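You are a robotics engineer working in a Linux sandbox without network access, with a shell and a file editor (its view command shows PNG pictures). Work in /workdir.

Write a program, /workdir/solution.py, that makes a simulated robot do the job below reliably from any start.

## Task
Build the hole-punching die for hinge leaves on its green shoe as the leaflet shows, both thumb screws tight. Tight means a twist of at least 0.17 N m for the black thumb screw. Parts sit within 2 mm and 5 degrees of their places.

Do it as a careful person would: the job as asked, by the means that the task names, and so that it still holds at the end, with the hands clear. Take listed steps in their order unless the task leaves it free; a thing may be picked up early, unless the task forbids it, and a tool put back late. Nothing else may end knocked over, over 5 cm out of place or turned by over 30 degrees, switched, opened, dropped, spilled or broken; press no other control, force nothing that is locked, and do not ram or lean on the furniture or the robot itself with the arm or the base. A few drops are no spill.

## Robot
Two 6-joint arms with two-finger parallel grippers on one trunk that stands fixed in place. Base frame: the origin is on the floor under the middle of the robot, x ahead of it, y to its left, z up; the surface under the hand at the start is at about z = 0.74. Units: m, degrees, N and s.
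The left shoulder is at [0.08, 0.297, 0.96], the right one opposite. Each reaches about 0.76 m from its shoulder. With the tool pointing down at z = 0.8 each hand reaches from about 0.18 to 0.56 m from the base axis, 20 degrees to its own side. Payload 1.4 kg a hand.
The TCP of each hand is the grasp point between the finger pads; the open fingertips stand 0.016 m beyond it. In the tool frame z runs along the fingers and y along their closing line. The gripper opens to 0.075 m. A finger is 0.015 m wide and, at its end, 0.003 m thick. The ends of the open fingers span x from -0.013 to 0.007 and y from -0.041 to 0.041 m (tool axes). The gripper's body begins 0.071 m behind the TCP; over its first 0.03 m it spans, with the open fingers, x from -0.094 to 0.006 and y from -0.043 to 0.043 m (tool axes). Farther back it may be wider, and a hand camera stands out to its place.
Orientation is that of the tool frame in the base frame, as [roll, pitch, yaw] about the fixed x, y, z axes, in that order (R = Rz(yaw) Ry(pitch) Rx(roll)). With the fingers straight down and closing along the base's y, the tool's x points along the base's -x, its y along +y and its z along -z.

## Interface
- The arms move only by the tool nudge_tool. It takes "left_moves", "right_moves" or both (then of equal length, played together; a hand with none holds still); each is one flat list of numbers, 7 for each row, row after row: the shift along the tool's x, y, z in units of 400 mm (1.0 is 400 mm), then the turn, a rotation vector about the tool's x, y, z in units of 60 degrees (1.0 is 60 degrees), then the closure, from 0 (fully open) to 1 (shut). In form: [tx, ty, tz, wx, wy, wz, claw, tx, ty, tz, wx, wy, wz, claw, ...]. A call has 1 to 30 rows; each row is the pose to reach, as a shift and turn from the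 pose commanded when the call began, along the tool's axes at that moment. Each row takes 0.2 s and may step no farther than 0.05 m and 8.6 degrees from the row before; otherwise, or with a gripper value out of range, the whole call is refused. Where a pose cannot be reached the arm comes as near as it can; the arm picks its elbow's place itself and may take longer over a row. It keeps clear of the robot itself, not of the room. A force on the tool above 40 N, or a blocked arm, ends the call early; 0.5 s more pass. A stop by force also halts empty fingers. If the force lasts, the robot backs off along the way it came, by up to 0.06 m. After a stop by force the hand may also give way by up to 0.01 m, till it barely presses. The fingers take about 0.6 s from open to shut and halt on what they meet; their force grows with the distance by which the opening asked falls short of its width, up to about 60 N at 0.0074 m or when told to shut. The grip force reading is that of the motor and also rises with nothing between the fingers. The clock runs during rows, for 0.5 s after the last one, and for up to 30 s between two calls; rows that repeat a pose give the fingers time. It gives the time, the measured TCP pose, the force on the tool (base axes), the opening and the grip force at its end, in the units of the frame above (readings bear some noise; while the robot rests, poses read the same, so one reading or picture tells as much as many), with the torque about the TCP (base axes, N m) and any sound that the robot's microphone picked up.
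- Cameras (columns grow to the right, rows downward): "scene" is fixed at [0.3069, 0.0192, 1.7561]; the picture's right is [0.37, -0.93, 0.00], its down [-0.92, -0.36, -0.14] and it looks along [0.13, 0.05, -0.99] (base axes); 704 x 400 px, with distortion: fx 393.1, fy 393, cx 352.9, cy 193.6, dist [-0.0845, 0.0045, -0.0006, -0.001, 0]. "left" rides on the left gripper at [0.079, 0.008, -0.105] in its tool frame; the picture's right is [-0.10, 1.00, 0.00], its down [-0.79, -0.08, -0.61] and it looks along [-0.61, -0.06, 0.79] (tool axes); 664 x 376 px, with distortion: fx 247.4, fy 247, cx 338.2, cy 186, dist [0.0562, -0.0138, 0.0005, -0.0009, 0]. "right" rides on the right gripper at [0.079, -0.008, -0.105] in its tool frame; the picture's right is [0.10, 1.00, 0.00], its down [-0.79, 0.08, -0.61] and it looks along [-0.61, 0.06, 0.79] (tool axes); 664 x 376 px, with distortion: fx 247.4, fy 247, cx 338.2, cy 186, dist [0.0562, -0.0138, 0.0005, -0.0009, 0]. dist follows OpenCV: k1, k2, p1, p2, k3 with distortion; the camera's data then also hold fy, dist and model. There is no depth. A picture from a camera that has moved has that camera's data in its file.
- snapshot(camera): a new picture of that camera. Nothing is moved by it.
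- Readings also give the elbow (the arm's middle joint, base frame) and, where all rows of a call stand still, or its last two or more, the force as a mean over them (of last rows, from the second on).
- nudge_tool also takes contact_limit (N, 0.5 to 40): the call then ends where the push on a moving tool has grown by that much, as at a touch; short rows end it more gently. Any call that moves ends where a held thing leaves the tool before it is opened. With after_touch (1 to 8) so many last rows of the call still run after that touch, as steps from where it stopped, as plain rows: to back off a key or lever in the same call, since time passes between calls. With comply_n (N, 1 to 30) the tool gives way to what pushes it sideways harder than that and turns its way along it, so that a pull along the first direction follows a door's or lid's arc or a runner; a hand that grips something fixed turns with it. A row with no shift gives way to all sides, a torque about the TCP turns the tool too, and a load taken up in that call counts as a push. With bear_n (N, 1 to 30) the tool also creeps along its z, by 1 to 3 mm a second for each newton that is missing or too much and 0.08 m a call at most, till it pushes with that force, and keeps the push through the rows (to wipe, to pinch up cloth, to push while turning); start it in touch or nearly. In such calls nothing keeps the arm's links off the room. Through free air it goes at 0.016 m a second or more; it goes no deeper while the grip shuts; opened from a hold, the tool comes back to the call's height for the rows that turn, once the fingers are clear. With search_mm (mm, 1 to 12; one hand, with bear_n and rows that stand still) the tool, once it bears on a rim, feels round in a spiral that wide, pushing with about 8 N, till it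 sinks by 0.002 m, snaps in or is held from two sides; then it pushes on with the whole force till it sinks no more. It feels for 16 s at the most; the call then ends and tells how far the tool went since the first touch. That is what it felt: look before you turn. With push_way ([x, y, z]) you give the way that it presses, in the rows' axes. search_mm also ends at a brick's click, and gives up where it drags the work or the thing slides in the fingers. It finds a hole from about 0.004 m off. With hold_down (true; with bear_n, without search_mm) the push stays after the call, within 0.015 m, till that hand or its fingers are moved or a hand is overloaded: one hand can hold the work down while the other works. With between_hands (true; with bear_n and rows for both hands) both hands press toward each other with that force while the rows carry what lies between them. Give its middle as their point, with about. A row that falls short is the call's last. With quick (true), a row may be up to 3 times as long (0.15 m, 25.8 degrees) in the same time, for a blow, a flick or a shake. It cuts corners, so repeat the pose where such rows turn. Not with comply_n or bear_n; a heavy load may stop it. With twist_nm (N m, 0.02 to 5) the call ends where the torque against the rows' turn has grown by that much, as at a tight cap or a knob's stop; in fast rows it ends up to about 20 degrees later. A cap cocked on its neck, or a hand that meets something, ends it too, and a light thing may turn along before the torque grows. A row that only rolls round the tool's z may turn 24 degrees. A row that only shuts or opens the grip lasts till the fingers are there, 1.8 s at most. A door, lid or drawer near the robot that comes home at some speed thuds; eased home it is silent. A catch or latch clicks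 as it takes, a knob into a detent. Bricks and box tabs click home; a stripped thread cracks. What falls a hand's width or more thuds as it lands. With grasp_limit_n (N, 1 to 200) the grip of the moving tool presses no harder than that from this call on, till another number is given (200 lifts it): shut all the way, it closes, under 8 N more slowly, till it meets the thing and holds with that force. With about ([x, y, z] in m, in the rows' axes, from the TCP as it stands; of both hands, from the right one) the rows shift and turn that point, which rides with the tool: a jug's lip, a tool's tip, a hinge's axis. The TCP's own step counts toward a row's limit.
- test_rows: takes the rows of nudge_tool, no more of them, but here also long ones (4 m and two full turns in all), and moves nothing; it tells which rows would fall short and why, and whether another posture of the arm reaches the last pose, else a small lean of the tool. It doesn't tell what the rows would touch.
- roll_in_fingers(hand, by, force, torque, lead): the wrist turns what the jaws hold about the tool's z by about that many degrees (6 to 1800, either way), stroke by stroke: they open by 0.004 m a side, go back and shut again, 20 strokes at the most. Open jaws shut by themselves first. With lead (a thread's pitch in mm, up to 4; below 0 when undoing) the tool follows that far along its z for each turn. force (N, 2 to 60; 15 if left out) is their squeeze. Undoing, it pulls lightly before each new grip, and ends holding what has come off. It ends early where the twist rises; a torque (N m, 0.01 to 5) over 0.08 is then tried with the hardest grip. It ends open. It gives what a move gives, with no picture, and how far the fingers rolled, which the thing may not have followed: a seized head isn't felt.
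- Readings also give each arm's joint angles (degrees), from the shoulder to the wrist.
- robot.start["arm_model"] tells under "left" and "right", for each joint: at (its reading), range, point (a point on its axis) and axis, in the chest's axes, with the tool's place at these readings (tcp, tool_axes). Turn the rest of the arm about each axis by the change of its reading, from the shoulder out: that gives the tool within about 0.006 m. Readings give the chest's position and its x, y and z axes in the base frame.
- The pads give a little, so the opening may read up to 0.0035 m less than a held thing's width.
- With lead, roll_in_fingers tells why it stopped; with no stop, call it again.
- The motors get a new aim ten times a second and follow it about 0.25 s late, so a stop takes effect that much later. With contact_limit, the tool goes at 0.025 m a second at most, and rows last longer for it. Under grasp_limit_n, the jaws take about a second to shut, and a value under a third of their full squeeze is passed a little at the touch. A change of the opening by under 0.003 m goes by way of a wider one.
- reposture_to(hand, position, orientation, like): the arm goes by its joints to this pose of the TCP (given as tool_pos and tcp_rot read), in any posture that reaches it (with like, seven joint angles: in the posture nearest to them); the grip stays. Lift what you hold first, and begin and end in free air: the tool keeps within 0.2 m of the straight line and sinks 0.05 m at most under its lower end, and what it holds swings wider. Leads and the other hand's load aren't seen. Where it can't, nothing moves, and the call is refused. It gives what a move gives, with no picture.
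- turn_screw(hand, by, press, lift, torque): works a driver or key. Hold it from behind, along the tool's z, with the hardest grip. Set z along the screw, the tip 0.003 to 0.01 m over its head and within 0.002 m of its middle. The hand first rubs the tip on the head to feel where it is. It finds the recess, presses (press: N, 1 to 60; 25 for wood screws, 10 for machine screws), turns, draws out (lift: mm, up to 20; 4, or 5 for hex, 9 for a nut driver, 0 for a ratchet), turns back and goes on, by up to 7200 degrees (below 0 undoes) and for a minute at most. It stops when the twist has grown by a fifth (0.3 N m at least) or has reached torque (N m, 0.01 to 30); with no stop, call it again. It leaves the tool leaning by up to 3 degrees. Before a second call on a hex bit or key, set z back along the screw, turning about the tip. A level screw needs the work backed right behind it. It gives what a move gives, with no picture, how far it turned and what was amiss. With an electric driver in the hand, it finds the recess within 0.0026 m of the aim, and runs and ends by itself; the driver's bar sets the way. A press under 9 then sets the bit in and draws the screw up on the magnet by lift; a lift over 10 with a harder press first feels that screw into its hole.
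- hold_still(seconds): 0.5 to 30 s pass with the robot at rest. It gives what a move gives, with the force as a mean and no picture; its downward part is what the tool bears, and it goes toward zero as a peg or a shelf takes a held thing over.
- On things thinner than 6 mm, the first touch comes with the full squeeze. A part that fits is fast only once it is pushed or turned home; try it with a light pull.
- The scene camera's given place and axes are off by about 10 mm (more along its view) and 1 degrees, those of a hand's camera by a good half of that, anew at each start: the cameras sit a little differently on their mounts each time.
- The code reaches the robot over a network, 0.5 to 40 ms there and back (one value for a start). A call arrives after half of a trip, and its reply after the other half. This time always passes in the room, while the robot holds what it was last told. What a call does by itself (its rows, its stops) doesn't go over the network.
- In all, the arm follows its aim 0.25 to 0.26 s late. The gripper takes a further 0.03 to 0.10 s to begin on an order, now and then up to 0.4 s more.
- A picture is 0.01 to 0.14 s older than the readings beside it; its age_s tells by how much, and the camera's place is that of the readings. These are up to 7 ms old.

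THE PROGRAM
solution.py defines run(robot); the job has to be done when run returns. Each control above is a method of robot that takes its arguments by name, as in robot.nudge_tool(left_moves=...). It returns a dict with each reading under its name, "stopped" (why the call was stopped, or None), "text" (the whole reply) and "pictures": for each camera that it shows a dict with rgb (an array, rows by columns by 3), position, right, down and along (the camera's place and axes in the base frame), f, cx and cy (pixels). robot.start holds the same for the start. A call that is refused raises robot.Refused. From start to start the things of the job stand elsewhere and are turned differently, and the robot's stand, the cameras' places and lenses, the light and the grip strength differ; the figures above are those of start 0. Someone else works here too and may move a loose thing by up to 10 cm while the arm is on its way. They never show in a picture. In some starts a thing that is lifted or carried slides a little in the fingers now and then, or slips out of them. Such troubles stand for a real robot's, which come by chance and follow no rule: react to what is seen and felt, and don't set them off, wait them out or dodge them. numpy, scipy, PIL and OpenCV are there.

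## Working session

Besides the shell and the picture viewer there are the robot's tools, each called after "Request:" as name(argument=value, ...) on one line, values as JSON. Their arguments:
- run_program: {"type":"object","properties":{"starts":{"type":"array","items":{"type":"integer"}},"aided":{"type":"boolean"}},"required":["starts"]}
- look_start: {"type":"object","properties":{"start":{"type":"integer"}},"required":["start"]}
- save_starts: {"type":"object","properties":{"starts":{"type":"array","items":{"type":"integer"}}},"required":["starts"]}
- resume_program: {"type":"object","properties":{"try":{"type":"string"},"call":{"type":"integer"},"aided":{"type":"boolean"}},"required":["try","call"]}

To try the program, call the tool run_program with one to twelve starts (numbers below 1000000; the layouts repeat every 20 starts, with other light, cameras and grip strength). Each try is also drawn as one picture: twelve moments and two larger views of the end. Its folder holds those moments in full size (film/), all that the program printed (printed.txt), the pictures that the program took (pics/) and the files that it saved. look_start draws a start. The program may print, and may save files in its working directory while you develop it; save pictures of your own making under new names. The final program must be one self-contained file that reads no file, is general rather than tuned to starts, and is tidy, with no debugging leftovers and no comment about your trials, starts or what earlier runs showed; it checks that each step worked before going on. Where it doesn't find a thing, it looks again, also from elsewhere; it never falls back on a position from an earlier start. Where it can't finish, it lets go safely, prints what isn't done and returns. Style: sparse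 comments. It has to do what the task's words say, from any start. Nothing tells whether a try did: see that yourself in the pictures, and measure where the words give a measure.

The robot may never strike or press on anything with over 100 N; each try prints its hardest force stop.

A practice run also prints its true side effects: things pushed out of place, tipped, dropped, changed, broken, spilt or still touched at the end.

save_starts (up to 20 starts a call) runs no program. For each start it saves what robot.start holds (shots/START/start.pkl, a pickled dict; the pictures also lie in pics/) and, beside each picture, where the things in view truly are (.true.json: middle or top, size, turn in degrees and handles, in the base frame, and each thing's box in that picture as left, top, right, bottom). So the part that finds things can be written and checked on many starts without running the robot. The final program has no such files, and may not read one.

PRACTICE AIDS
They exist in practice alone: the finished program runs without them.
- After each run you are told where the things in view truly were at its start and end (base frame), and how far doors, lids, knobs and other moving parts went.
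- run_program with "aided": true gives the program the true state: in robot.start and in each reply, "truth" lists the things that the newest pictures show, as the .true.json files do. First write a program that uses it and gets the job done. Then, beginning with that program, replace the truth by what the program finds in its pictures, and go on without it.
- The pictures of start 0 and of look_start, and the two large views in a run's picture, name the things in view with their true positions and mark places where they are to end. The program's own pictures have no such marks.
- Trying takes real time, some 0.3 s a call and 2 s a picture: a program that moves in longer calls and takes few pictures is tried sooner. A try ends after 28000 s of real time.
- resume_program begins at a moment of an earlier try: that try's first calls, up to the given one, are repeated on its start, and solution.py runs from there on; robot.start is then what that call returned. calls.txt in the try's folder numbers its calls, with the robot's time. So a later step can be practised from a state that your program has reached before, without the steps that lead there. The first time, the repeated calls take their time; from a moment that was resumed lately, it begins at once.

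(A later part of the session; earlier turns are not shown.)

View /workdir/runs/037_start173/film.png

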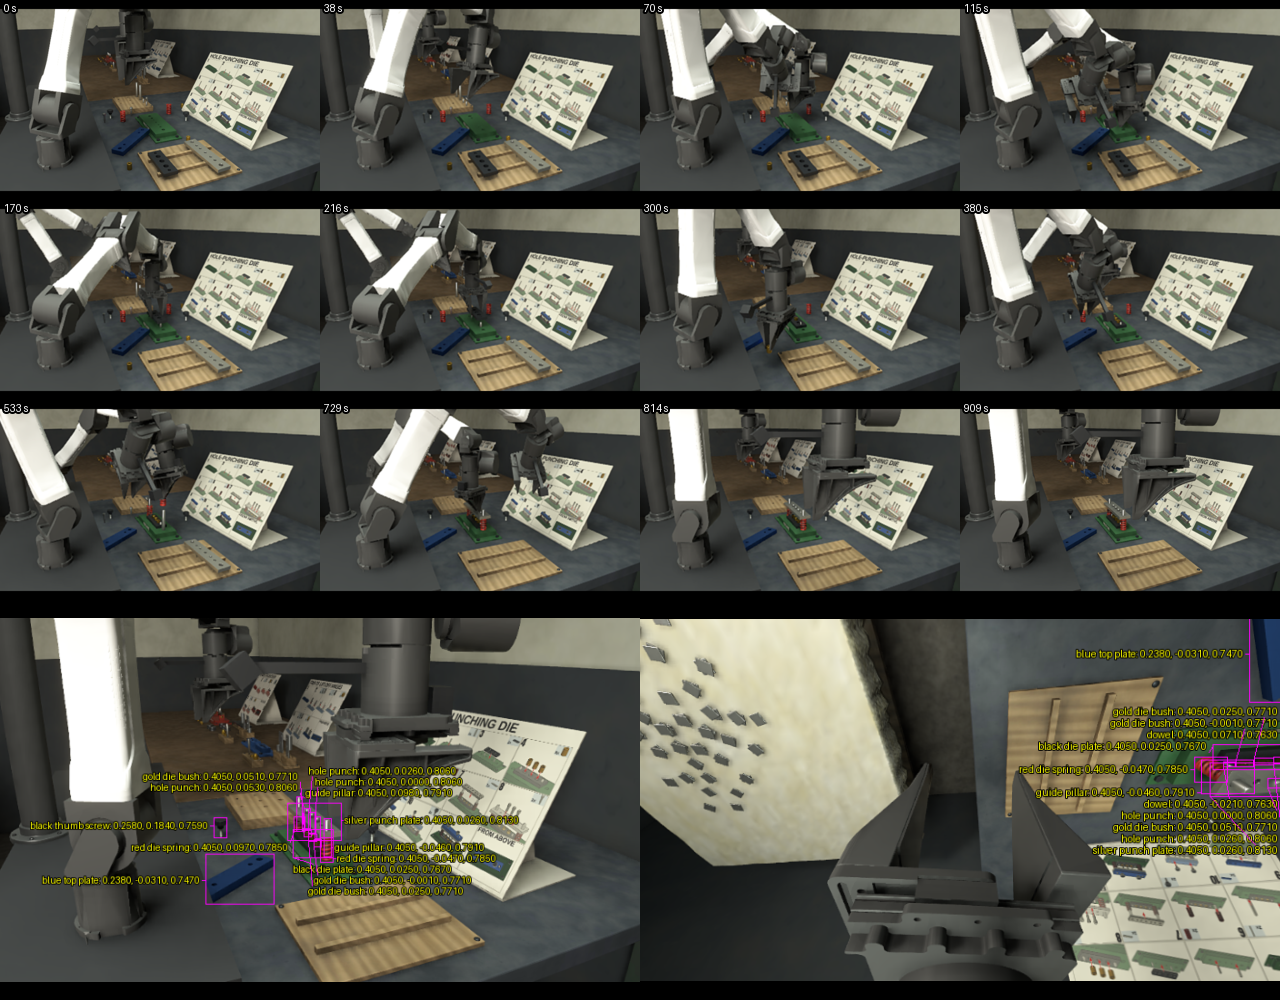

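View /workdir/runs/037_start176/film.png

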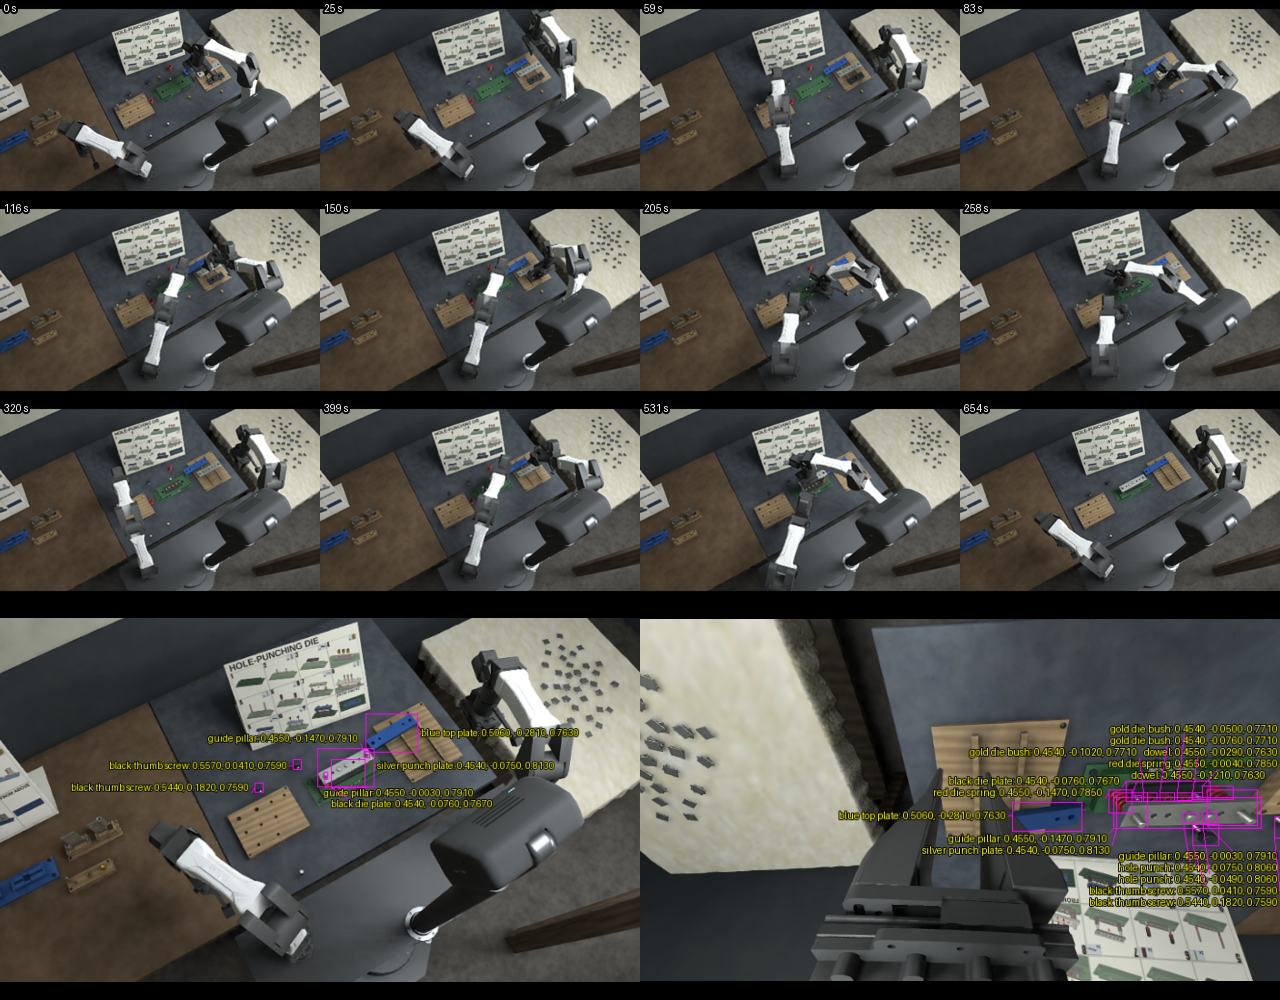

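View /workdir/runs/037_start190/film.png

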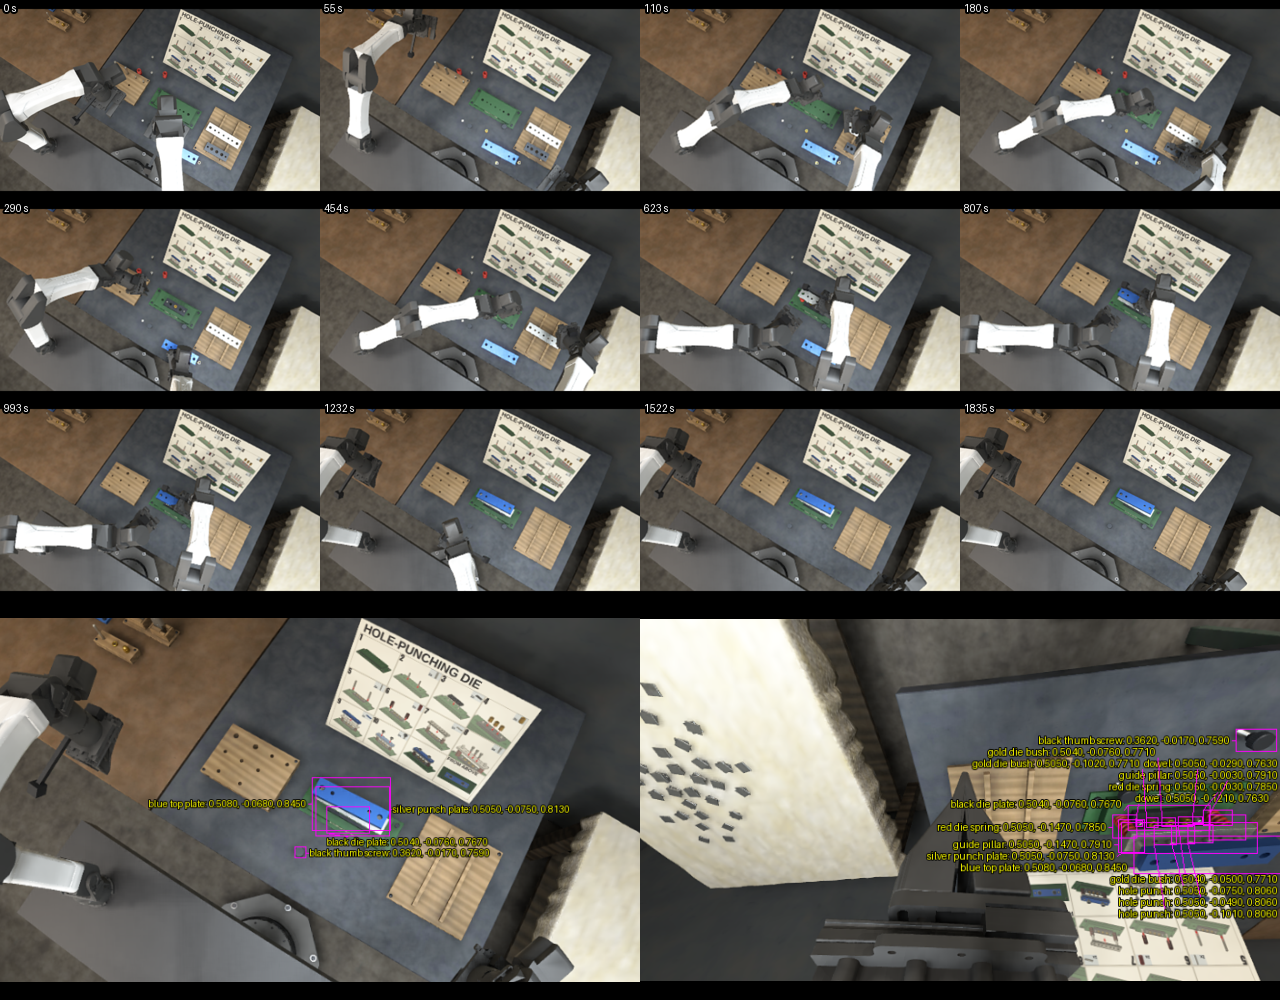

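```bash
cd /workdir; sed -n 300,361p src/f_job.py; sed -n 1,66p src/e_plan.py; sed -n 204,300p src/e_plan.py
```

```text
            arm.wander(np.full(6, 10.))

    def missing(self):
        return [kind for kind, places, *_ in STEPS for _ in places[len(self.world.all(kind)):]]

    def find_parts(self, search, sure):
        """Adds the missing parts that a search finds. Faint finds are noted for a closer look."""
        known = len(self.world.bodies)
        search.parts(self.missing(), sure)
        self.leads += search.leads
        if len(self.world.bodies) > known:
            self.refit(search.views)
        for body in self.world.bodies[known:][::-1]:
            dev('print', ' found', body, body.certainty(search.views))  # DEV
            if self.world.has_room(body.shape, body.middle(), body):
                self.settle(body)
            else:
                self.world.bodies.remove(body)
        dev('views', search.views, None)  # DEV

    def seek(self, kind=None, least=FAIR):
        """Looks from nearby for the missing parts, or for one of a kind: where any was lost or glimpsed, then all over."""
        for _ in range(2 * len(PATCHES)):
            wanted = [k for k in self.missing() if kind in (k, None)]
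            leads = [(value, k, at) for value, k, at in self.leads
                     if value > least and k in wanted and self.world.has_room(SHAPES[k], at)]
            if not wanted or not (self.traces or leads or self.patches):
                break
            if self.traces:
                self.examine(self.traces.pop(0), 4, .145, SURE)
            elif leads:
                _, glimpsed, middle = max(leads, key=lambda lead: lead[0])
                self.leads = [lead for lead in self.leads if norm(lead[2] - middle) > .03]
                self.examine(middle, 3, .07, least + .05)
                self.world.doubts.append((glimpsed, middle))
            else:
                self.examine(self.patches.pop(0), 2, .145, SURE)
        self.traces.clear()

    def examine(self, middle, count, half, sure):
        dev('print', 'SEEK', self.missing(), middle, count)  # DEV
        views = self.peer(middle, count)
        self.world.all('rack')[0].loosen([1, 1, 0], 0)
        self.refit(views)
        self.find_parts(Search(self.world, views, middle, (half, half), count > 2), sure)

    def peer(self, target, count):
        """Pictures of a patch from several sides."""
        options = [(arm, *option) for arm in self.arms for option in zip(*vantages(arm, self.relief(.08), target, 55, .26)[:4])]
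        ways = np.array([unit(eye - target) for *_, eye, _ in options])
        cost = np.array([cost + 2 * (1 - in_sight(self.world, eye, target[None] + .02 * UP, [])) if cost < 5 else cost + 2
                         for *_, eye, cost in options])
        views = []
        for _ in range(min(3 * count, len(options))):
            k = cost.argmin()
            arm, p, R = options[k][:3]
            cost += 4 * np.exp(8 * (ways @ ways[k] - 1))
            if len(views) < count and arm.allows([arm.joints_for(p, R).q]):
                self.travel(arm, p, R)
                views.append(arm.look())
        return views



# ---------------------------------------------------------------- planning

def finger_points():
    """Points on the back of one finger, in its own frame."""
    points = []
    for z in (16, 12, 7, 1, -6, -14, -23, -33, -45, -58, -71):
        back, thick = np.interp(z, (-71, -10.5, 16), (-84, -30, -7)), np.interp(z, (-71, -10.5, 16), (33, 7.8, 2.8))
        points += [(x, thick, z) for x in np.linspace(back, 6, int((6 - back) / 9) + 2)] + [(back, 0, z), (6, 0, z)]
    return np.array(points) * MM


FINGER_POINTS = finger_points()
HAND_POINTS = MM * np.vstack([corners(np.linspace(-94, 8, 8), np.linspace(-45, 45, 7), (-70,)),
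                              corners((-94, 8), np.linspace(-48, 48, 7), (-88, -106, -125, -150)),
                              corners((-60, -26), (-48, 48), (-100, -150)), corners((20, 35, 50), (-14, 14), (-103,)),
                              corners((66, 83, 100), (-24, -8, 8, 24), (-95, -126)),
                              corners((-85, -44, 0, 35), (-35, 0, 35), (-175, -215))])
ARM_SPHERES = np.array([(0, 0, 0), (-10, 0, -45), (0, 0, -90), (-70, 0, -90), (85, 0, -115), (0, 0, -166), (-44, 0, -166)]) * MM
ARM_RADII = np.array([20, 40, 50, 78, 30, 45, 40, 40, 40, 40, 40]) * MM
ARM_GAP = .04
NO_WAY = 1e3


def both_fingers(opening):
    """Points on the fingers at one opening, or at each of several."""
    points = FINGER_POINTS + np.multiply.outer(opening, EYE[1] / 2)[..., None, :]
    return np.concatenate([points, points * [1, -1, 1]], -2)


def placed(points, p, R):
    return points.astype(np.float32) @ R.swapaxes(-1, -2).astype(np.float32) + p[..., None, :].astype(np.float32)


def depth_in(relief, X, margin):
    """How far each set of points must rise to clear the things by this margin."""
    return (relief.height(X, margin) - X[..., 2]).max(-1)


def spheres(side, q, p, R):
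    """Centres of spheres that cover hand, wrist and forearm."""
    hand = placed(ARM_SPHERES, p, R)
    out = yawed(-side * q[..., 0])[..., 0]
    upper, last = (np.sin(a * DEG)[..., None] * out + np.cos(a * DEG)[..., None] * UP for a in (q[..., 1], q[..., 1:4].sum(-1)))
    elbow, wrist = np.array([.06, .3 * side, .96]) + .02 * out + .264 * upper, hand[..., -1, :] - .074 * last
    return np.concatenate([hand] + [(wrist + (elbow - wrist) * t)[..., None, :] for t in (0, .25, .5, .75)], -2)


def spheres_along(arm, path):
    poses = [forward(arm.side, q)[:2] for q in path]
    return spheres(arm.side, np.array(path), np.array([p for p, _ in poses]), np.array([R for _, R in poses]))


def gap_between(many, others):
    """For each pose of one arm, the least gap to any of the poses of the other."""
    radii = np.tile(ARM_RADII, len(others))
    return (norm(many[:, :, None] - others.reshape(-1, 3), axis=-1) - ARM_RADII[:, None] - radii).min((1, 2))


def trunk_room(centres):
    """Roughly how far wrist and camera stay from the trunk."""
    wrist, camera = centres[..., 6, :], centres[..., 4, :]
    return np.minimum(np.hypot(wrist[..., 0] - .12, np.maximum(wrist[..., 2] - .97, 0) * .6) - .125,
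                      np.hypot(camera[..., 0] - .09, np.maximum(.88 - camera[..., 2], 0)) - .06)

    return p + shifts[cost.argmin()]


def between(corners_of_path, step=5.):
    path = []
    for a, b in zip(corners_of_path, corners_of_path[1:]):
        count = int(abs(b - a).max() / step) + 1
        path += [a + (b - a) * (k + 1) / count for k in range(count)]
    return path


def crossing(arm, relief, start, goal, gap):
    """Joint readings that lead over the things from one raised pose to another; slowly if the gap cannot be kept."""
    points, ways = outer_points(arm), []
    lower = min(start[0][2], goal[0][2])
    for rise, back in [(0, 0)] + [(rise, back) for rise in (.025, .05, .08, .11, .14, .18) for back in (0, .7)]:
        ends = []
        for p, R in (start, goal):
            up = max(lower + rise - p[2], 0)
            ends += [(p, R), (p + up * (UP - back * unit((p - arm.shoulder) * [1, 1, 0])), R)]
        if rise and min(joint_room(arm.angles(*pose)) for pose in ends[1::2]) < 2:
            continue
        turns = [arm.joints_for(*ends[k]).q for k in (0, 1, 3, 2)]
        samples = between(turns, 1.5)
        p, R = (np.array(x) for x in zip(*(arm.tool(State(q, arm.state.lag, 0, arm.weight()))[:2] for q in samples)))
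        X, trunk = placed(points, p, R), trunk_room(spheres(arm.side, np.array(samples), p, R))
        near, close = depth_in(relief, X, 6 * MM + gap / 2) + gap - 3 * MM, depth_in(relief, X, 12 * MM) + 12 * MM
        cost = np.maximum([near, 20 * close, (min(trunk[0], trunk[-1], 0) - trunk) / 10], 0).sum()
        if close.max() < 11 * MM:
            speed = np.interp(near.max(), (2 * MM, 12 * MM), (6.5, 2.5))
            ways.append((cost, between(turns[:2]) + turns[1:2] + between(turns[1:3], speed) + between(turns[2:])))
            if cost == 0:
                break
    if not ways:
        raise Trouble('there is no free way')
    return min(ways, key=lambda way: way[0])[1]


def in_sight(world, eye, targets, hands):
    """The share of the target points that nothing hides."""
    seen = np.ones(len(targets), bool)
    solids = [(solid, *b.pose()[:2]) for b in world.bodies for solid in b.shape.solids]
    for solid, p, R in solids + hands:
        seen &= ~solid.hides((eye - p) @ R, (targets - p) @ R, -.3 * MM)
    return seen.mean()


def vantages(arm, relief, target, best_elevation, best_distance):
    """Tool poses from which the arm's camera sees a point past its fingers, with their costs."""
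    heading, elevation, distance, aside, above = (a.ravel() for a in np.meshgrid(
        np.arange(-120, 121, 15), (25, 35, 45, 55, 70), (.15, .19, .24, .3, .36), (-35, 0, 35), (14, 27)))
    R = tool_axes(heading + aside, 52.4 + above - elevation)
    eyes = target - distance[:, None] * (yawed(heading) @ turned(1, elevation))[..., 0]
    p = eyes - R @ arm.mount[0]
    cost = posture_cost(arm, p, R, 0) * .3 + abs(distance - best_distance) * 20 + abs(aside) / 100
    cost += ((elevation - best_elevation) / 25) ** 2
    C = apply((R @ arm.mount[1]).swapaxes(1, 2), target - eyes)
    k = np.flatnonzero((cost < 100) & (abs(C[:, 1] / C[:, 2]) < .6))
    k = k[depth_in(relief, placed(outer_points(arm), p[k], R[k]), 24 * MM) < -.02]
    centres = spheres(arm.side, arm.angles(p[k], R[k]), p[k], R[k])
    free = trunk_room(centres) > .01
    return p[k][free], R[k][free], eyes[k][free], cost[k][free], centres[free]
```

```bash
cd /workdir && wc -l src/*.py && cat src/f_job.py
```

```text
   385 src/a_geo.py
   440 src/b_see.py
   342 src/c_arm.py
   266 src/d_find.py
   265 src/e_plan.py
  1072 src/f_job.py
  2770 total


# ---------------------------------------------------------------- the job

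# Kind, its places along the shoe (mm), the height of its foot there (mm), and the kind that guides it in.
STEPS = [('dowel', (46, -46), -17, 'shoe'), ('die plate', (0,), 0, 'dowel'), ('bush', (0, 26, -26), 0, 'die plate'),
         ('pillar', (72, -72), -17, 'shoe'), ('spring', (72, -72), 0, 'pillar'), ('punch plate', (0,), 46, 'pillar'),
         ('punch', (0, 26, -26), 23.3, 'punch plate'), ('top plate', (0,), 56, 'pillar'), ('screw', (46, -46), 56, 'top plate')]
# Poses of the left hand (point, heading, tilt); the right hand's are their mirror images.
PARK = ((.27, .40, .98), 10, 0)
SURVEY = [((.27, .37, .95), 5, -12), ((.46, .38, .92), 0, 0), ((.41, .20, .95), 40, 0), ((.44, .13, .925), -20, 1),
          ((.36, .22, .95), -60, 0), ((.30, .115, .935), -20, -10)]
PATCHES = corners((.66, .27, .47), (.42, .21, 0, -.21, -.42), (TABLE,))
LIKED_SPOTS = [(.36, 0), (.4, .18), (.4, -.18), (.3, .32), (.3, -.32)]
SEEN = .3
HOP = 10
LIFT = .03
POISE = .01
ENTERED = 3.5 * MM
SCREW_HOME = 51 * MM
STROKE = 6
TIGHT = .28


def mirrored(arm, pose, shift=0):
    point, heading, tilt = pose
    return (np.array(point) + shift) * [1, arm.side, 1], tool_axes(heading * arm.side, tilt)


def hover_of(body):
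    return .02 if body.shape.round else .028


def cocked(body):
    """How much higher a plate stands at its upper guide hole than at its middle."""
    return abs(body.pose()[1][2, 1]) * .41 * body.shape.length


class Place:
    """Where a part can rest: on a point of a base, to which it sinks from the top of its guides."""

    def __init__(self, base, point, turn=EYE, guides=()):
        self.base, self.point, self.turn, self.guides = base, np.array(point), turn, guides

    def home(self):
        return self.base.point(*self.point), self.base.R @ self.turn

    def tops(self):
        p = self.home()[0]
        return np.array([g.point(z=g.shape.height) if g.shape.round else g.point(*self.point[:2], g.shape.height)
                         for g in self.guides] or [p])

    def entry(self):
        tops = self.tops()
        if len(tops) == 2:
            return np.r_[tops[:, :2].mean(0), tops[:, 2].max()], yawed(wrap(bearing(tops[0] - tops[1]) - 90, 180))
        return tops[0], self.home()[1]

    def station(self, body):
        p, R = self.home()
        return Station(body, p, R, self.entry()[0][2] - p[2] + hover_of(body), False, bool(self.guides))

    def admit(self, body):
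        """Counts a part as seated if it is seen to be home."""
        miss = body.p - self.home()[0]
        if norm(miss[:2]) < 3 * MM + .02 * self.point[2] and miss[2] < 2 * MM:
            body.tie(self.base, self.point, [1.2, 1.2, .3 + max(-miss[2] / MM - 2, 0)], 1)
            body.seat = self
        return body.seat is self

    def depth(self, body):
        return self.entry()[0][2] - body.point()[2]

    def aimed(self, body, aim, like, depth=None):
        """The tool pose that brings a part, off by aim, to a depth under the entry, or else a little beyond its home."""
        (p, R), depth = (self.home(), 3 * MM) if depth is None else (self.entry(), depth)
        return carrying(body, p + aim * [1, 1, 0] - depth * UP, rot(aim * UP) @ R, like)

    def offset(self, body):
        """Shift and yaw of a part from the entry."""
        (p, R, _), (top, turn) = body.pose(), self.entry()
        return np.r_[(p - top)[:2], wrap(bearing(R[:, 0]) - bearing(turn[:, 0]), 180) * DEG * (not body.shape.round)]


def on_table(world, X):
    """Whether points lie among the fixtures, and so well away from the table's edges."""
    points = np.vstack([placed(b.shape.points, b.p, b.R) for b in world.bodies if b.kind in FIXTURES])
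    return (np.minimum(X - points.min(0), points.max(0) - X)[..., :2] > [0, .03]).all(-1)


def table_stands(body, turns):
    """Clear spots of the table, well within reach, for a part that is turned in each of these ways."""
    shape, shoe = body.shape, body.world.all('shoe')[0]
    relief = Relief(body.world.lying(but=body))
    spots = corners(np.arange(.26, .6, .02), np.arange(-.36, .37, .02), (TABLE,))
    spots = spots[on_table(body.world, spots)]
    spine = np.outer(np.linspace(-.5, .5, 9), EYE[1]) * (0 if shape.round else shape.length)
    half = shape.reach if shape.round else shape.width / 2
    places = []
    for R in turns:
        roomy, narrow = (spots[relief.height(spots[:, None] + spine @ R.T, half + gap).max(1) < TABLE + MM] for gap in (.025, .01))
        free = roomy if len(roomy) > 2 else narrow
        for k in sorted({norm(free[:, :2] - liked, axis=1).argmin() for liked in LIKED_SPOTS if len(free)}):
            places.append(Place(shoe, (free[k] + shape.resting(R) - shoe.p) @ shoe.R, R))
    return places


def stands_for(body):
    """Places where a part can be put down for a while: on the tray, in the rack or on the table."""
    world, shape = body.world, body.shape
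    relief = Relief(world.lying(but=body))
    rack, tray = (world.all(kind)[0] for kind in ('rack', 'tray'))
    if shape.round:
        places = [Place(rack, hole, guides=[rack]) for hole in holes_for(shape)]
        turns = [EYE] if shape.even and shape.radius > shape.height / 5 else []
        if lean(body.pose()[1][:, 2]) > 30 or body.holder:
            turns += list(shape.laid(Relief([]), np.zeros((8, 3)), np.arange(0, 360, 45))[1])
    else:
        places, turns = [Place(tray, (x * MM, 0, 0)) for x in range(-80, 81, 20)], yawed([0, 45, 90, 135])
    free = [s for s in places if relief.height(placed(shape.lines[:, :3], *s.home()), .012).max() < s.base.p[2] + 3 * MM]
    return free + table_stands(body, turns)


class Hunt:
    """Guesses at how far a hole lies from where it is seen (shift and yaw). Each miss rules some of them out."""

    def __init__(self, random, capture, span=0.):
        self.capture, self.span = capture, span
        self.guesses = random.normal(size=(450, 3)) * [.7 * MM, .7 * MM, .35 * DEG * (span > 0)]
        self.guesses[::3] *= 2.4
        self.weights = np.ones(450)
        self.aim = np.zeros(3)

    def distance(self, a, b):
        d = abs(a - b)
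        return np.hypot(d[..., 0] + self.span * d[..., 2], d[..., 1])

    def chance(self, offset):
        return np.exp(-(self.distance(offset[..., None, :], self.guesses) / self.capture) ** 3)

    def missed(self, offset):
        self.weights *= 1 - .8 * self.chance(offset)
        self.aim = self.guesses[(self.chance(self.guesses) @ self.weights).argmax()]


def carrying(body, p, R, like):
    """The tool pose near the orientation like that brings the held body to a pose."""
    if body.shape.round:
        turn = rot(swing(like @ body.R[:, 2], R[:, 2])) @ like
    else:
        turn = R @ yawed(180 * ((like @ body.R)[:, 1] @ R[:, 1] < 0)) @ body.R.T
    return p - turn @ body.p, turn


class Job:
    def __init__(self, robot):
        self.robot, self.world = robot, World()
        self.arms = [Arm(robot, self.world, name) for name in ('left', 'right')]
        self.grasps = {kind: (Grasps.of_round if SHAPES[kind].round else Grasps.of_plate)(SHAPES[kind]) for kind, *_ in STEPS}
        self.shoe = None
        self.traces, self.leads, self.patches = [], [], list(PATCHES)
        self.suspects, self.centred = set(), False
        self.setbacks, self.detours, self.patience = 0, 0, 40

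    def other(self, arm):
        return self.arms[arm is self.arms[0]]

    # Going about

    def relief(self, floor=.04):
        return Relief(self.world.lying(), floor=TABLE + floor)

    def regain(self, arm):
        """Lifts an arm whose commanded pose is not known, and gives it a known one."""
        if arm.adrift:
            if self.gap(arm, [arm.state.q]) < ARM_GAP:
                self.back_off(min(self.arms, key=lambda one: (bool(one.held), -one.tool()[0][2]))
                              if self.setbacks % 3 else arm)
            p, R, _ = arm.tool()
            top = raised(arm, self.relief(), p, R)
            if top[2] > p[2] + .005:
                arm.follow(arm.line((top, R, .015)), 0)
            arm.anchor()

    def back_off(self, arm):
        """Takes a hand a little way from the other arm, as far as the things leave it room."""
        p, R, _ = arm.tool()
        shifts = .04 * corners((-1, 0, 1), (-1, 0, 1), (0, 1))
        free = np.all([depth_in(self.relief(), placed(outer_points(arm), p + t * shifts, R), 6 * MM) < 0 for t in (.3, .6, 1)], 0)
        shifts = shifts[free & (joint_room(arm.angles(p + shifts, np.tile(R, (len(shifts), 1, 1)))) > 2)]
        if len(shifts):
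            best = max(shifts, key=lambda shift: self.gap(arm, [arm.angles(p + shift, R)]))
            arm.follow(arm.line((p + best, R, .015)), 0)

    def route(self, arm, p, R):
        relief, (p0, R0, _) = self.relief(), arm.tool()
        gap = .025 + .1 * (arm.held.shape.reach if arm.held else 0)
        top = raised(arm, relief, p0, R0, gap)
        start, goal = (way_out(arm, relief, top, R0), R0), (raised(arm, relief, p, R, gap), R)
        path = arm.line((top, R0, .02), (*start, .01)) + crossing(arm, relief, start, goal, gap)
        return path + arm.line((p, R, .02), state=arm.joints_for(*goal))

    def gap(self, arm, path):
        other = self.other(arm)
        return gap_between(spheres_along(arm, path), spheres_along(other, [other.state.q])).min()

    def travel(self, arm, p, R, onward=()):
        """Takes a hand over the things to a pose, with the other arm out of its way there and onward."""
        self.regain(arm)
        path = self.route(arm, p, R)
        if self.gap(arm, path + list(onward)) < ARM_GAP:
            self.park(self.other(arm))
        arm.follow(path, 2)

    def park(self, arm):
        self.regain(arm)
        arm.follow(self.route(arm, *mirrored(arm, PARK)), 0)

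    def rise(self, arm, gap=.012):
        p, R, _ = arm.tool()
        arm.follow(arm.line((raised(arm, self.relief(), p, R, gap), R, .012)), 2)

    def lower(self, arm, p, R):
        """Brings a hand straight down to a pose, anew while it ends too far off."""
        trim = np.zeros(6)
        for slack in np.array([0, 0, .3, .6, 1, 1.5]) * MM:
            trim = trim + .5 * arm.follow(arm.approach(p, R), 2, trim).clip(-.6, .6)
            miss = arm.tool()[0] - p
            dev('print', '   lower', miss / MM)  # DEV
            if norm(miss[:2]) < 2 * MM + slack and -2 * MM - slack < miss[2] < 1.2 * MM + slack:
                return
        self.rise(arm)
        raise Trouble('the hand does not get down to the part')

    # Seeing

    def look(self, arms, focus=None):
        """Takes in a picture from each of these hands. Returns the best share seen of the focus, which is fitted last."""
        views = [arm.look() for arm in arms]
        for view in views:
            self.world.fit([view], [b for b in self.world.bodies if b is not focus])
        if focus:
            self.world.fit(views, [focus])
            if focus.holder and focus.shape.round and focus.shape.even and focus.certainty(views) < SURE:
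                self.world.follow_slide(focus, views)
        dev('views', views, focus)  # DEV
        return max(view.share(focus) for view in views)

    def sweep(self, shift):
        """Pictures of the whole table from both hands."""
        views = []
        for arm in self.arms:
            own = []
            for pose in SURVEY:
                arm.follow(between([arm.state.q, arm.joints_for(*mirrored(arm, pose, shift)).q], 6.5), 2)
                own.append(arm.look())
            arm.follow(between([arm.state.q, arm.joints_for(*mirrored(arm, PARK)).q], 6.5), 0)
            arm.calibrate_mount(own)
            views += own
        return sorted(views, key=lambda view: -colour_match('shoe', view.image.values()[:int(view.gripper_row):4, ::4]).sum())

    def survey(self):
        for arm in self.arms:
            arm.reposture(arm.joints_for(*mirrored(arm, PARK)).q)
        for shift in ((0, 0, 0), (-.03, .04, .01), (-.02, -.02, -.02)):
            views = self.sweep(np.array(shift))
            if self.find_fixture('shoe', views, np.arange(-30, 31, 6)):
                yaw = bearing(self.world.all('shoe')[0].R[:, 0])
                if all([self.find_fixture(kind, views, yaws) for kind, yaws in
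                        (('rack', [yaw]), ('tray', [yaw]), ('leaflet', np.arange(-28, 29, 4)))]):
                    break
        else:
            raise Trouble('the shoe, the rack, the tray and the leaflet are not all to be seen')
        self.shoe = self.world.all('shoe')[0]
        self.find_parts(Search(self.world, views), SURE)
        if {'dowel', 'pillar'} & set(self.missing()):
            self.traces.append(self.world.all('rack')[0].p)
        self.seek()
        dev('checkpoint', self, 'survey')  # DEV

    def find_fixture(self, kind, views, yaws):
        """The shoe, which sets the frame, is first sought in single views, as the arms' errors are not yet known."""
        first = kind == 'shoe'
        for chosen in [[view] for view in views[:3]] if first else [views]:
            found = [] if self.world.all(kind) else Search(self.world, chosen).fixture(kind, yaws)
            dev('print', kind, [f[0] for f in found[:2]])  # DEV
            if found and found[0][0] > .15:
                p, R = found[0][2:]
                clearness = lambda view: Search(self.world, [view]).edges(kind, p[None], R[None], 4)[0]
                ordered = chosen + [v for v in views if v not in chosen] if first else sorted(views, key=clearness)[::-1]
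                self.world.add(kind, p, R, *(([25, 25, .01], [.01, .01, 3]) if first else ([3.5, 3.5, .3], [.3, .3, .5])))
                self.refit(ordered)
        return bool(self.world.all(kind))

    def refit(self, views):
        for view in views:
            view.arm.wander(np.full(6, 10.))
            self.world.fit([view], self.world.bodies)
        for arm in self.arms:
            arm.wander(np.full(6, 10.))

    def missing(self):
        return [kind for kind, places, *_ in STEPS for _ in places[len(self.world.all(kind)):]]

    def find_parts(self, search, sure):
        """Adds the missing parts that a search finds. Faint finds are noted for a closer look."""
        known = len(self.world.bodies)
        search.parts(self.missing(), sure)
        self.leads += search.leads
        if len(self.world.bodies) > known:
            self.refit(search.views)
        for body in self.world.bodies[known:][::-1]:
            dev('print', ' found', body, body.certainty(search.views))  # DEV
            if self.world.has_room(body.shape, body.middle(), body):
                self.settle(body)
            else:
                self.world.bodies.remove(body)
        dev('views', search.views, None)  # DEV

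    def seek(self, kind=None, least=FAIR):
        """Looks from nearby for the missing parts, or for one of a kind: where any was lost or glimpsed, then all over."""
< truncated lines 330-804 >
...t[:2], .014) - screw.seat.home()[0]) * [1, 1, 0]

    def centre(self):
        """Tightening twists the plates in the play of the pillars. Checks them, and pushes them back by a screw's head."""
        self.check_top()
        screw = max(self.world.all('screw'), key=lambda screw: norm(self.stray(screw)))
        self.centred = norm(self.stray(screw)) < (1.1 + .12 * min(self.detours + self.setbacks, 7)) * MM
        if not self.centred:
            self.detours += 1
            self.nudge(screw, unit(self.stray(screw)))

    def nudge(self, screw, way):
        """Sets the open hand off to one side of a screw and closes it step by step, so that one finger pushes."""
        grasps, offset = self.grasps['screw'], 10 * MM
        grasps = Grasps(grasps.p, grasps.R, grasps.cost, bearing(way) + np.array([90, 270]))
        station = Station(screw, screw.p - offset * way, EYE, .02, True)
        station.gaps = (offset + 5 * MM,) * 2
        cost = self.shaken(station.costs(grasps)) + grasps.cost[:, None]
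        a, i, j = np.unravel_index(cost.argmin(), cost.shape)
        if cost.min() >= NO_WAY:
            raise Trouble('the hands find no way to push the plates')
        arm, opening = self.arms[a], screw.shape.width + 2 * station.gaps[0]
        pose = lambda: (screw.p - offset * way + grasps.spins[j] @ grasps.p[i], grasps.spins[j] @ grasps.R[i])
        arm.set_opening(opening)
        self.travel(arm, pose()[0] + .02 * UP, pose()[1], [arm.joints_for(*pose()).q])
        self.sight_screw(arm, screw)
        self.lower(arm, *pose())
        touch = 2 * (screw.middle() - arm.tool()[0]) @ way + screw.shape.width
        for closed in np.arange(touch - 2 * MM, screw.shape.width, -2.4 * MM):
            arm.grip(closed, 15)
            arm.grip(opening)
            self.sight_screw(arm, screw)
            dev('print', '   nudged', (touch - closed) / 2 / MM, [self.stray(s) / MM for s in self.world.all('screw')])  # DEV
            if self.stray(screw) @ way < .6 * MM:
                break
        self.rise(arm)

    # Planning

    def shaken(self, cost):
        """After setbacks, chance has a say, so that another way is tried."""
        return cost + self.world.random.random(cost.shape) * min(self.setbacks + self.detours // 3, 3) * 1.5

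    def attitude(self, arm, place):
        """The best orientation of the tool for leaving the held part at a place."""
        grasps = Grasps.in_hand(arm.held)
        cost = self.shaken(place.station(arm.held).costs(grasps)[self.arms.index(arm), 0])
        p, R = (x[0] for x in grasps.at(*place.home()))
        for k in np.argsort(cost)[:12]:
            if cost[k] < NO_WAY and arm.allows([arm.joints_for(p[k], R[k]).q]):
                return R[k]
        raise Trouble(f'the hand finds no way to put the {arm.held.kind} down')

    def leaving(self, body, place, grasps, wanted=True):
        """Cost by arm and grasp of leaving a part at a place."""
        return place.station(body).costs(grasps, wanted).min(2) + grasps.cost

    def ways_on(self, body, seat, grasps, wanted=True):
        """Each stand with the cost by arm and grasp of leaving the part there, and the cost of what then remains to do."""
        anew = self.grasps[body.kind]
        onward = self.leaving(body, seat, anew) if seat else np.where(anew.cost < 8, 0, NO_WAY)[None]
        good = onward.min(0) < min(onward.min() + 12, NO_WAY)
        for stand in stands_for(body):
            there = self.leaving(body, stand, grasps, wanted)
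            if there.min() < NO_WAY:
                yield stand, there, HOP + (Station(body, *stand.home(), LIFT, True).costs(anew, good).min(2) + onward).min()

    def choose_top(self, body, seat):
        """Takes that end of a lying part for its top by which it is easier to bring to the seat."""
        grasps, costs = self.grasps[body.kind], []
        onward = np.minimum(self.leaving(body, seat, grasps) if seat else NO_WAY, 2 * HOP + grasps.cost)
        for _ in range(2):
            body.reverse()
            costs.append((Station(body, body.p, body.R, LIFT, True).costs(grasps).min(2) + onward).min())
        if self.shaken(np.array(costs)).argmin() == 0:
            body.reverse()

    def fetch(self, bodies, seat):
        """Grips the part that is easiest to bring to the seat, by way of a stand if need be. Returns the hand or None."""
        grasps = self.grasps[bodies[0].kind]
        for body in bodies:
            if body.shape.round and body.shape.even and abs(body.R[2, 2]) < .7:
                self.choose_top(body, seat)
        taking = np.array([Station(body, body.p, body.R, LIFT, True).costs(grasps) for body in bodies])
        onward = np.array([self.leaving(body, seat, grasps) if seat else np.full(taking.shape[1:3], NO_WAY) for body in bodies])
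        cost = taking + onward[..., None]
        for k, body in enumerate(bodies):
            if taking[k].min() + HOP + 6 < min(cost.min(), NO_WAY):
                for _, there, remaining in self.ways_on(body, seat, grasps, taking[k].min((0, 2)) < NO_WAY):
                    cost[k] = np.minimum(cost[k], taking[k] + there[..., None] + remaining)
        if self.setbacks > 1:
            cost = np.minimum(cost, taking + NO_WAY / 4)
        cost += self.shaken(np.zeros((len(bodies), 2, 1, cost.shape[3]))) + self.shaken(np.zeros((cost.shape[2], 1))) / 2
        for _ in range(30):
            k, a, i, j = np.unravel_index(cost.argmin(), cost.shape)
            if cost.min() >= NO_WAY:
                break
            body, arm, grasp = bodies[k], self.arms[a], (grasps.spins[j] @ grasps.p[i], grasps.spins[j] @ grasps.R[i])
            self.regain(arm)
            if arm.allows([arm.joints_for(body.point(*grasp[0]), body.R @ grasp[1]).q]):
                dev('print', 'TAKE', body, 'arm', a, 'cost', cost.min(), taking[k, a, i, j], 'tilt', lean(-(body.R @ grasp[1])[:, 2]))  # DEV
                self.take(body, arm, grasp)
                return arm
            cost[k, a, abs(grasps.R - grasps.R[i]).max((1, 2)) < .01, j] = NO_WAY
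        return None

    def deliver(self, arm, seat):
        """Brings the held part to the seat, or to a stand from which that is easier."""
        body, grasps, a = arm.held, Grasps.in_hand(arm.held), self.arms.index(arm)
        best = self.leaving(body, seat, grasps)[a, 0] + 8 * body.misses if seat else NO_WAY, seat
        if best[0] > HOP + 6:
            for stand, there, remaining in self.ways_on(body, seat, grasps):
                best = min(best, (self.shaken(there)[a, 0] + remaining, stand), key=lambda way: way[0])
        dev('print', ' PUT cost', best[0], best[1] is seat or best[1].home()[0], body)  # DEV
        if best[0] < NO_WAY and body.misses < 5:
            (self.seat if best[1] is seat else self.put_down)(arm, best[1])
        elif body.misses:
            self.drop_off(arm)
        else:
            self.rise(arm)
            self.sight_load(arm, [arm], 3, 8)
            raise Trouble(f'there is no place for the {body.kind} as it is held')

    def drop_off(self, arm):
        """Lays the held part on a clear spot of the table, as flat as the way it hangs in the fingers allows."""
        body, points = arm.held, outer_points(arm)
        relief = Relief(self.world.lying())
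        x, y, heading, tilt = (a.ravel() for a in np.meshgrid(np.arange(.26, .5, .03), arm.side * np.arange(0, .37, .03),
                                                              np.arange(-90, 91, 30), (-30, -15, 0, 20, 40)))
        R = tool_axes(heading, tilt)
        p = np.c_[x, y, TABLE - (R[:, 2] @ points.T).min(1)]
        upright, fall = (R @ body.R)[:, 2, 2], (p + R @ body.p)[:, 2] + body.shape.lowest(R @ body.R) - TABLE
        cost = depth_in(relief, placed(points, p, R), .02) * 1000 + posture_cost(arm, p, R, .03) + 300 * fall
        cost += NO_WAY * ~on_table(self.world, p + R @ (body.p + body.R @ body.shape.centre))
        k = (self.shaken(cost) + 20 * (abs(upright) if body.shape.round else 1 - upright)).argmin()
        self.travel(arm, raised(arm, relief, p[k], R[k], .025), R[k])
        self.set_down(arm)

    def set_down(self, arm):
        """Lowers the held part onto whatever is under it, and lets go."""
        body, (p, R, _) = arm.held, arm.tool()
        depth = depth_in(Relief(self.world.lying()), placed(outer_points(arm), p, R), 0)
        arm.bear(arm.line((p + min(depth - 3 * MM, 0) * UP, R, 6 * MM)))
        arm.ease()
        self.let_go(arm)
        self.lose(body)
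        self.world.doubts = [(kind, middle) for kind, middle in self.world.doubts if norm(middle - body.middle()) > .04]

    def loose(self, kind=None):
        return [b for b in self.world.lying() if kind in (b.kind, None) and b.kind not in FIXTURES and not b.seat]

    def move_aside(self, bodies):
        """Takes the first of these parts that can be had to a stand. Tells whether one could."""
        for body in bodies:
            spot = body.middle()
            arm = self.fetch([body], None)
            if arm:
                self.traces.append(spot)
                self.lift(arm)
                self.deliver(arm, None)
                return True
        return False

    def free(self, bodies):
        """Looks anew at parts that cannot be taken, and the next time moves aside what hems them in."""
        gap = lambda other: min(solid.distance((b.middle() - other.p) @ other.R) for b in bodies for solid in other.shape.solids)
        if not (self.setbacks and self.move_aside(sorted([b for b in self.loose() if b not in bodies and gap(b) < .05], key=gap))):
            for body in bodies:
                self.review(body)
                self.settle(body)
            raise Trouble('it cannot be reached')

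    def uncover(self, kind):
        """For a part that is not to be seen: lifts a plate that may cover it, else follows the faintest leads."""
        underside = lambda b: placed(b.shape.lines[b.shape.lines[:, 2] == 0, :3], b.p, b.R)
        room = lambda b: -depth_in(Relief(self.world.lying(but=b)), underside(b)[:, None], 0).min()
        if not self.move_aside([b for b in self.loose() if not b.shape.round and room(b) > 15 * MM]):
            self.seek(kind, LIKELY - .05)
            if not self.loose(kind):
                self.patches, self.setbacks = list(PATCHES + self.world.random.normal(size=3) * [.03, .05, 0]), self.setbacks + 2
                raise Trouble('it is not to be seen')

    def review(self, body):
        """Looks at a part anew from several sides."""
        views = self.peer(body.middle(), 3)
        body.loosen(2, 3)
        self.refit(views)
        dev('views', views, None)  # DEV
        dev('print', '   review', body, body.certainty(views))  # DEV
        if body.certainty(views) < FAIR:
            raise self.lose(body)

    def advance(self):
        """Does the next move of the job."""
        if not self.shoe:
            return self.survey()
        if not self.open_seats():
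            slack = [screw for screw in self.world.all('screw') if screw.seat and not screw.tight]
            return self.tighten(slack[0]) if slack else self.centre()
        kind, y, height, guide = self.open_seats()[0]
        guides = [g for g in self.world.all(guide) if not (SHAPES[kind].round and g.shape.round) or g.seat.point[1] == y * MM]
        seat = Place(self.shoe, np.array([0, y, height]) * MM, guides=guides)
        for arm in self.arms:
            if arm.held:
                self.check_load(arm)
                self.regain(arm)
                return self.deliver(arm, seat if arm.held.kind == kind else None)
        if self.suspects:
            return self.check_guide(self.suspects.pop())
        if self.has_dropped_in(kind, seat):
            return self.traces.clear()
        if self.traces or not self.loose(kind):
            self.seek(kind)
        bodies = self.loose(kind)
        on_shoe = [b for b in bodies if b.middle()[2] > SHOE_TOP and (abs(b.p - self.shoe.p)[:2] < [.04, .098]).all()]
        if not bodies:
            return self.uncover(kind)
        if kind == 'screw' and any(seat.admit(screw) for screw in on_shoe):
            return None
        arm = self.fetch(on_shoe or bodies, seat)
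        if not arm:
            return self.free(on_shoe or bodies)
        threaded = self.riders(kind, seat) and norm(seat.offset(arm.held)[:2]) < .01
        return self.work_in(arm, seat) if threaded else self.lift(arm)

    def open_seats(self):
        """The kinds, heights, guides and places of the parts that are not yet in, in the leaflet's order."""
        filled = {(b.kind, round(b.seat.point[1] / MM)) for b in self.world.bodies if b.seat}
        return [(kind, y, height, guide) for kind, places, height, guide in STEPS for y in places if (kind, y) not in filled]

    def undone(self):
        slack = [f'tightening the screw at {b.seat.point[1] / MM:.0f} mm'
                 for b in self.world.all('screw') if b.seat and not b.tight]
        return [f'the {kind} at {y} mm' for kind, y, *_ in self.open_seats()] + slack + ['centring the plates'] * (not self.centred)

    def build(self):
        while self.undone():
            before, self.setbacks, self.detours = self.undone(), 0, 0
            for _ in range(24):
                try:
                    self.advance()
                except (Trouble, self.robot.Refused, ValueError) as trouble:
                    dev('print', 'TROUBLE', type(trouble).__name__[:4] * (type(trouble) is not Trouble), trouble)  # DEV
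                    print(f'Setback with {before[0]}: {trouble}.')
                    self.setbacks += 1
                    self.patience -= 1
                    for arm in self.arms:
                        if arm.held:
                            arm.held.misses += 1
                    if self.setbacks > 9 or not self.patience:
                        raise Trouble(str(trouble))
                if self.undone() != before:
                    dev('checkpoint', self, before[0][4:].replace('tening the ', ''))  # DEV
                    break
            else:
                raise Trouble('moving it about does not help')

    def retire(self):
        """Puts down what is still held, and takes the hands away."""
        for arm in self.arms:
            for step in (self.check_load, lambda arm: self.deliver(arm, None), self.drop_off, self.set_down, self.park):
                try:
                    if arm.held or step == self.park:
                        step(arm)
                except (Trouble, self.robot.Refused, ValueError) as trouble:
                    print(f'The {arm.name} hand: {trouble}.')


def run(robot):
    job = Job(robot)
    try:
        job.build()
        print('The die is built and both screws are tight.')
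    except (Trouble, robot.Refused) as trouble:
        print(f'Stopped: {trouble}. Not done: {", ".join(job.undone())}.')
    finally:
        job.retire()
```

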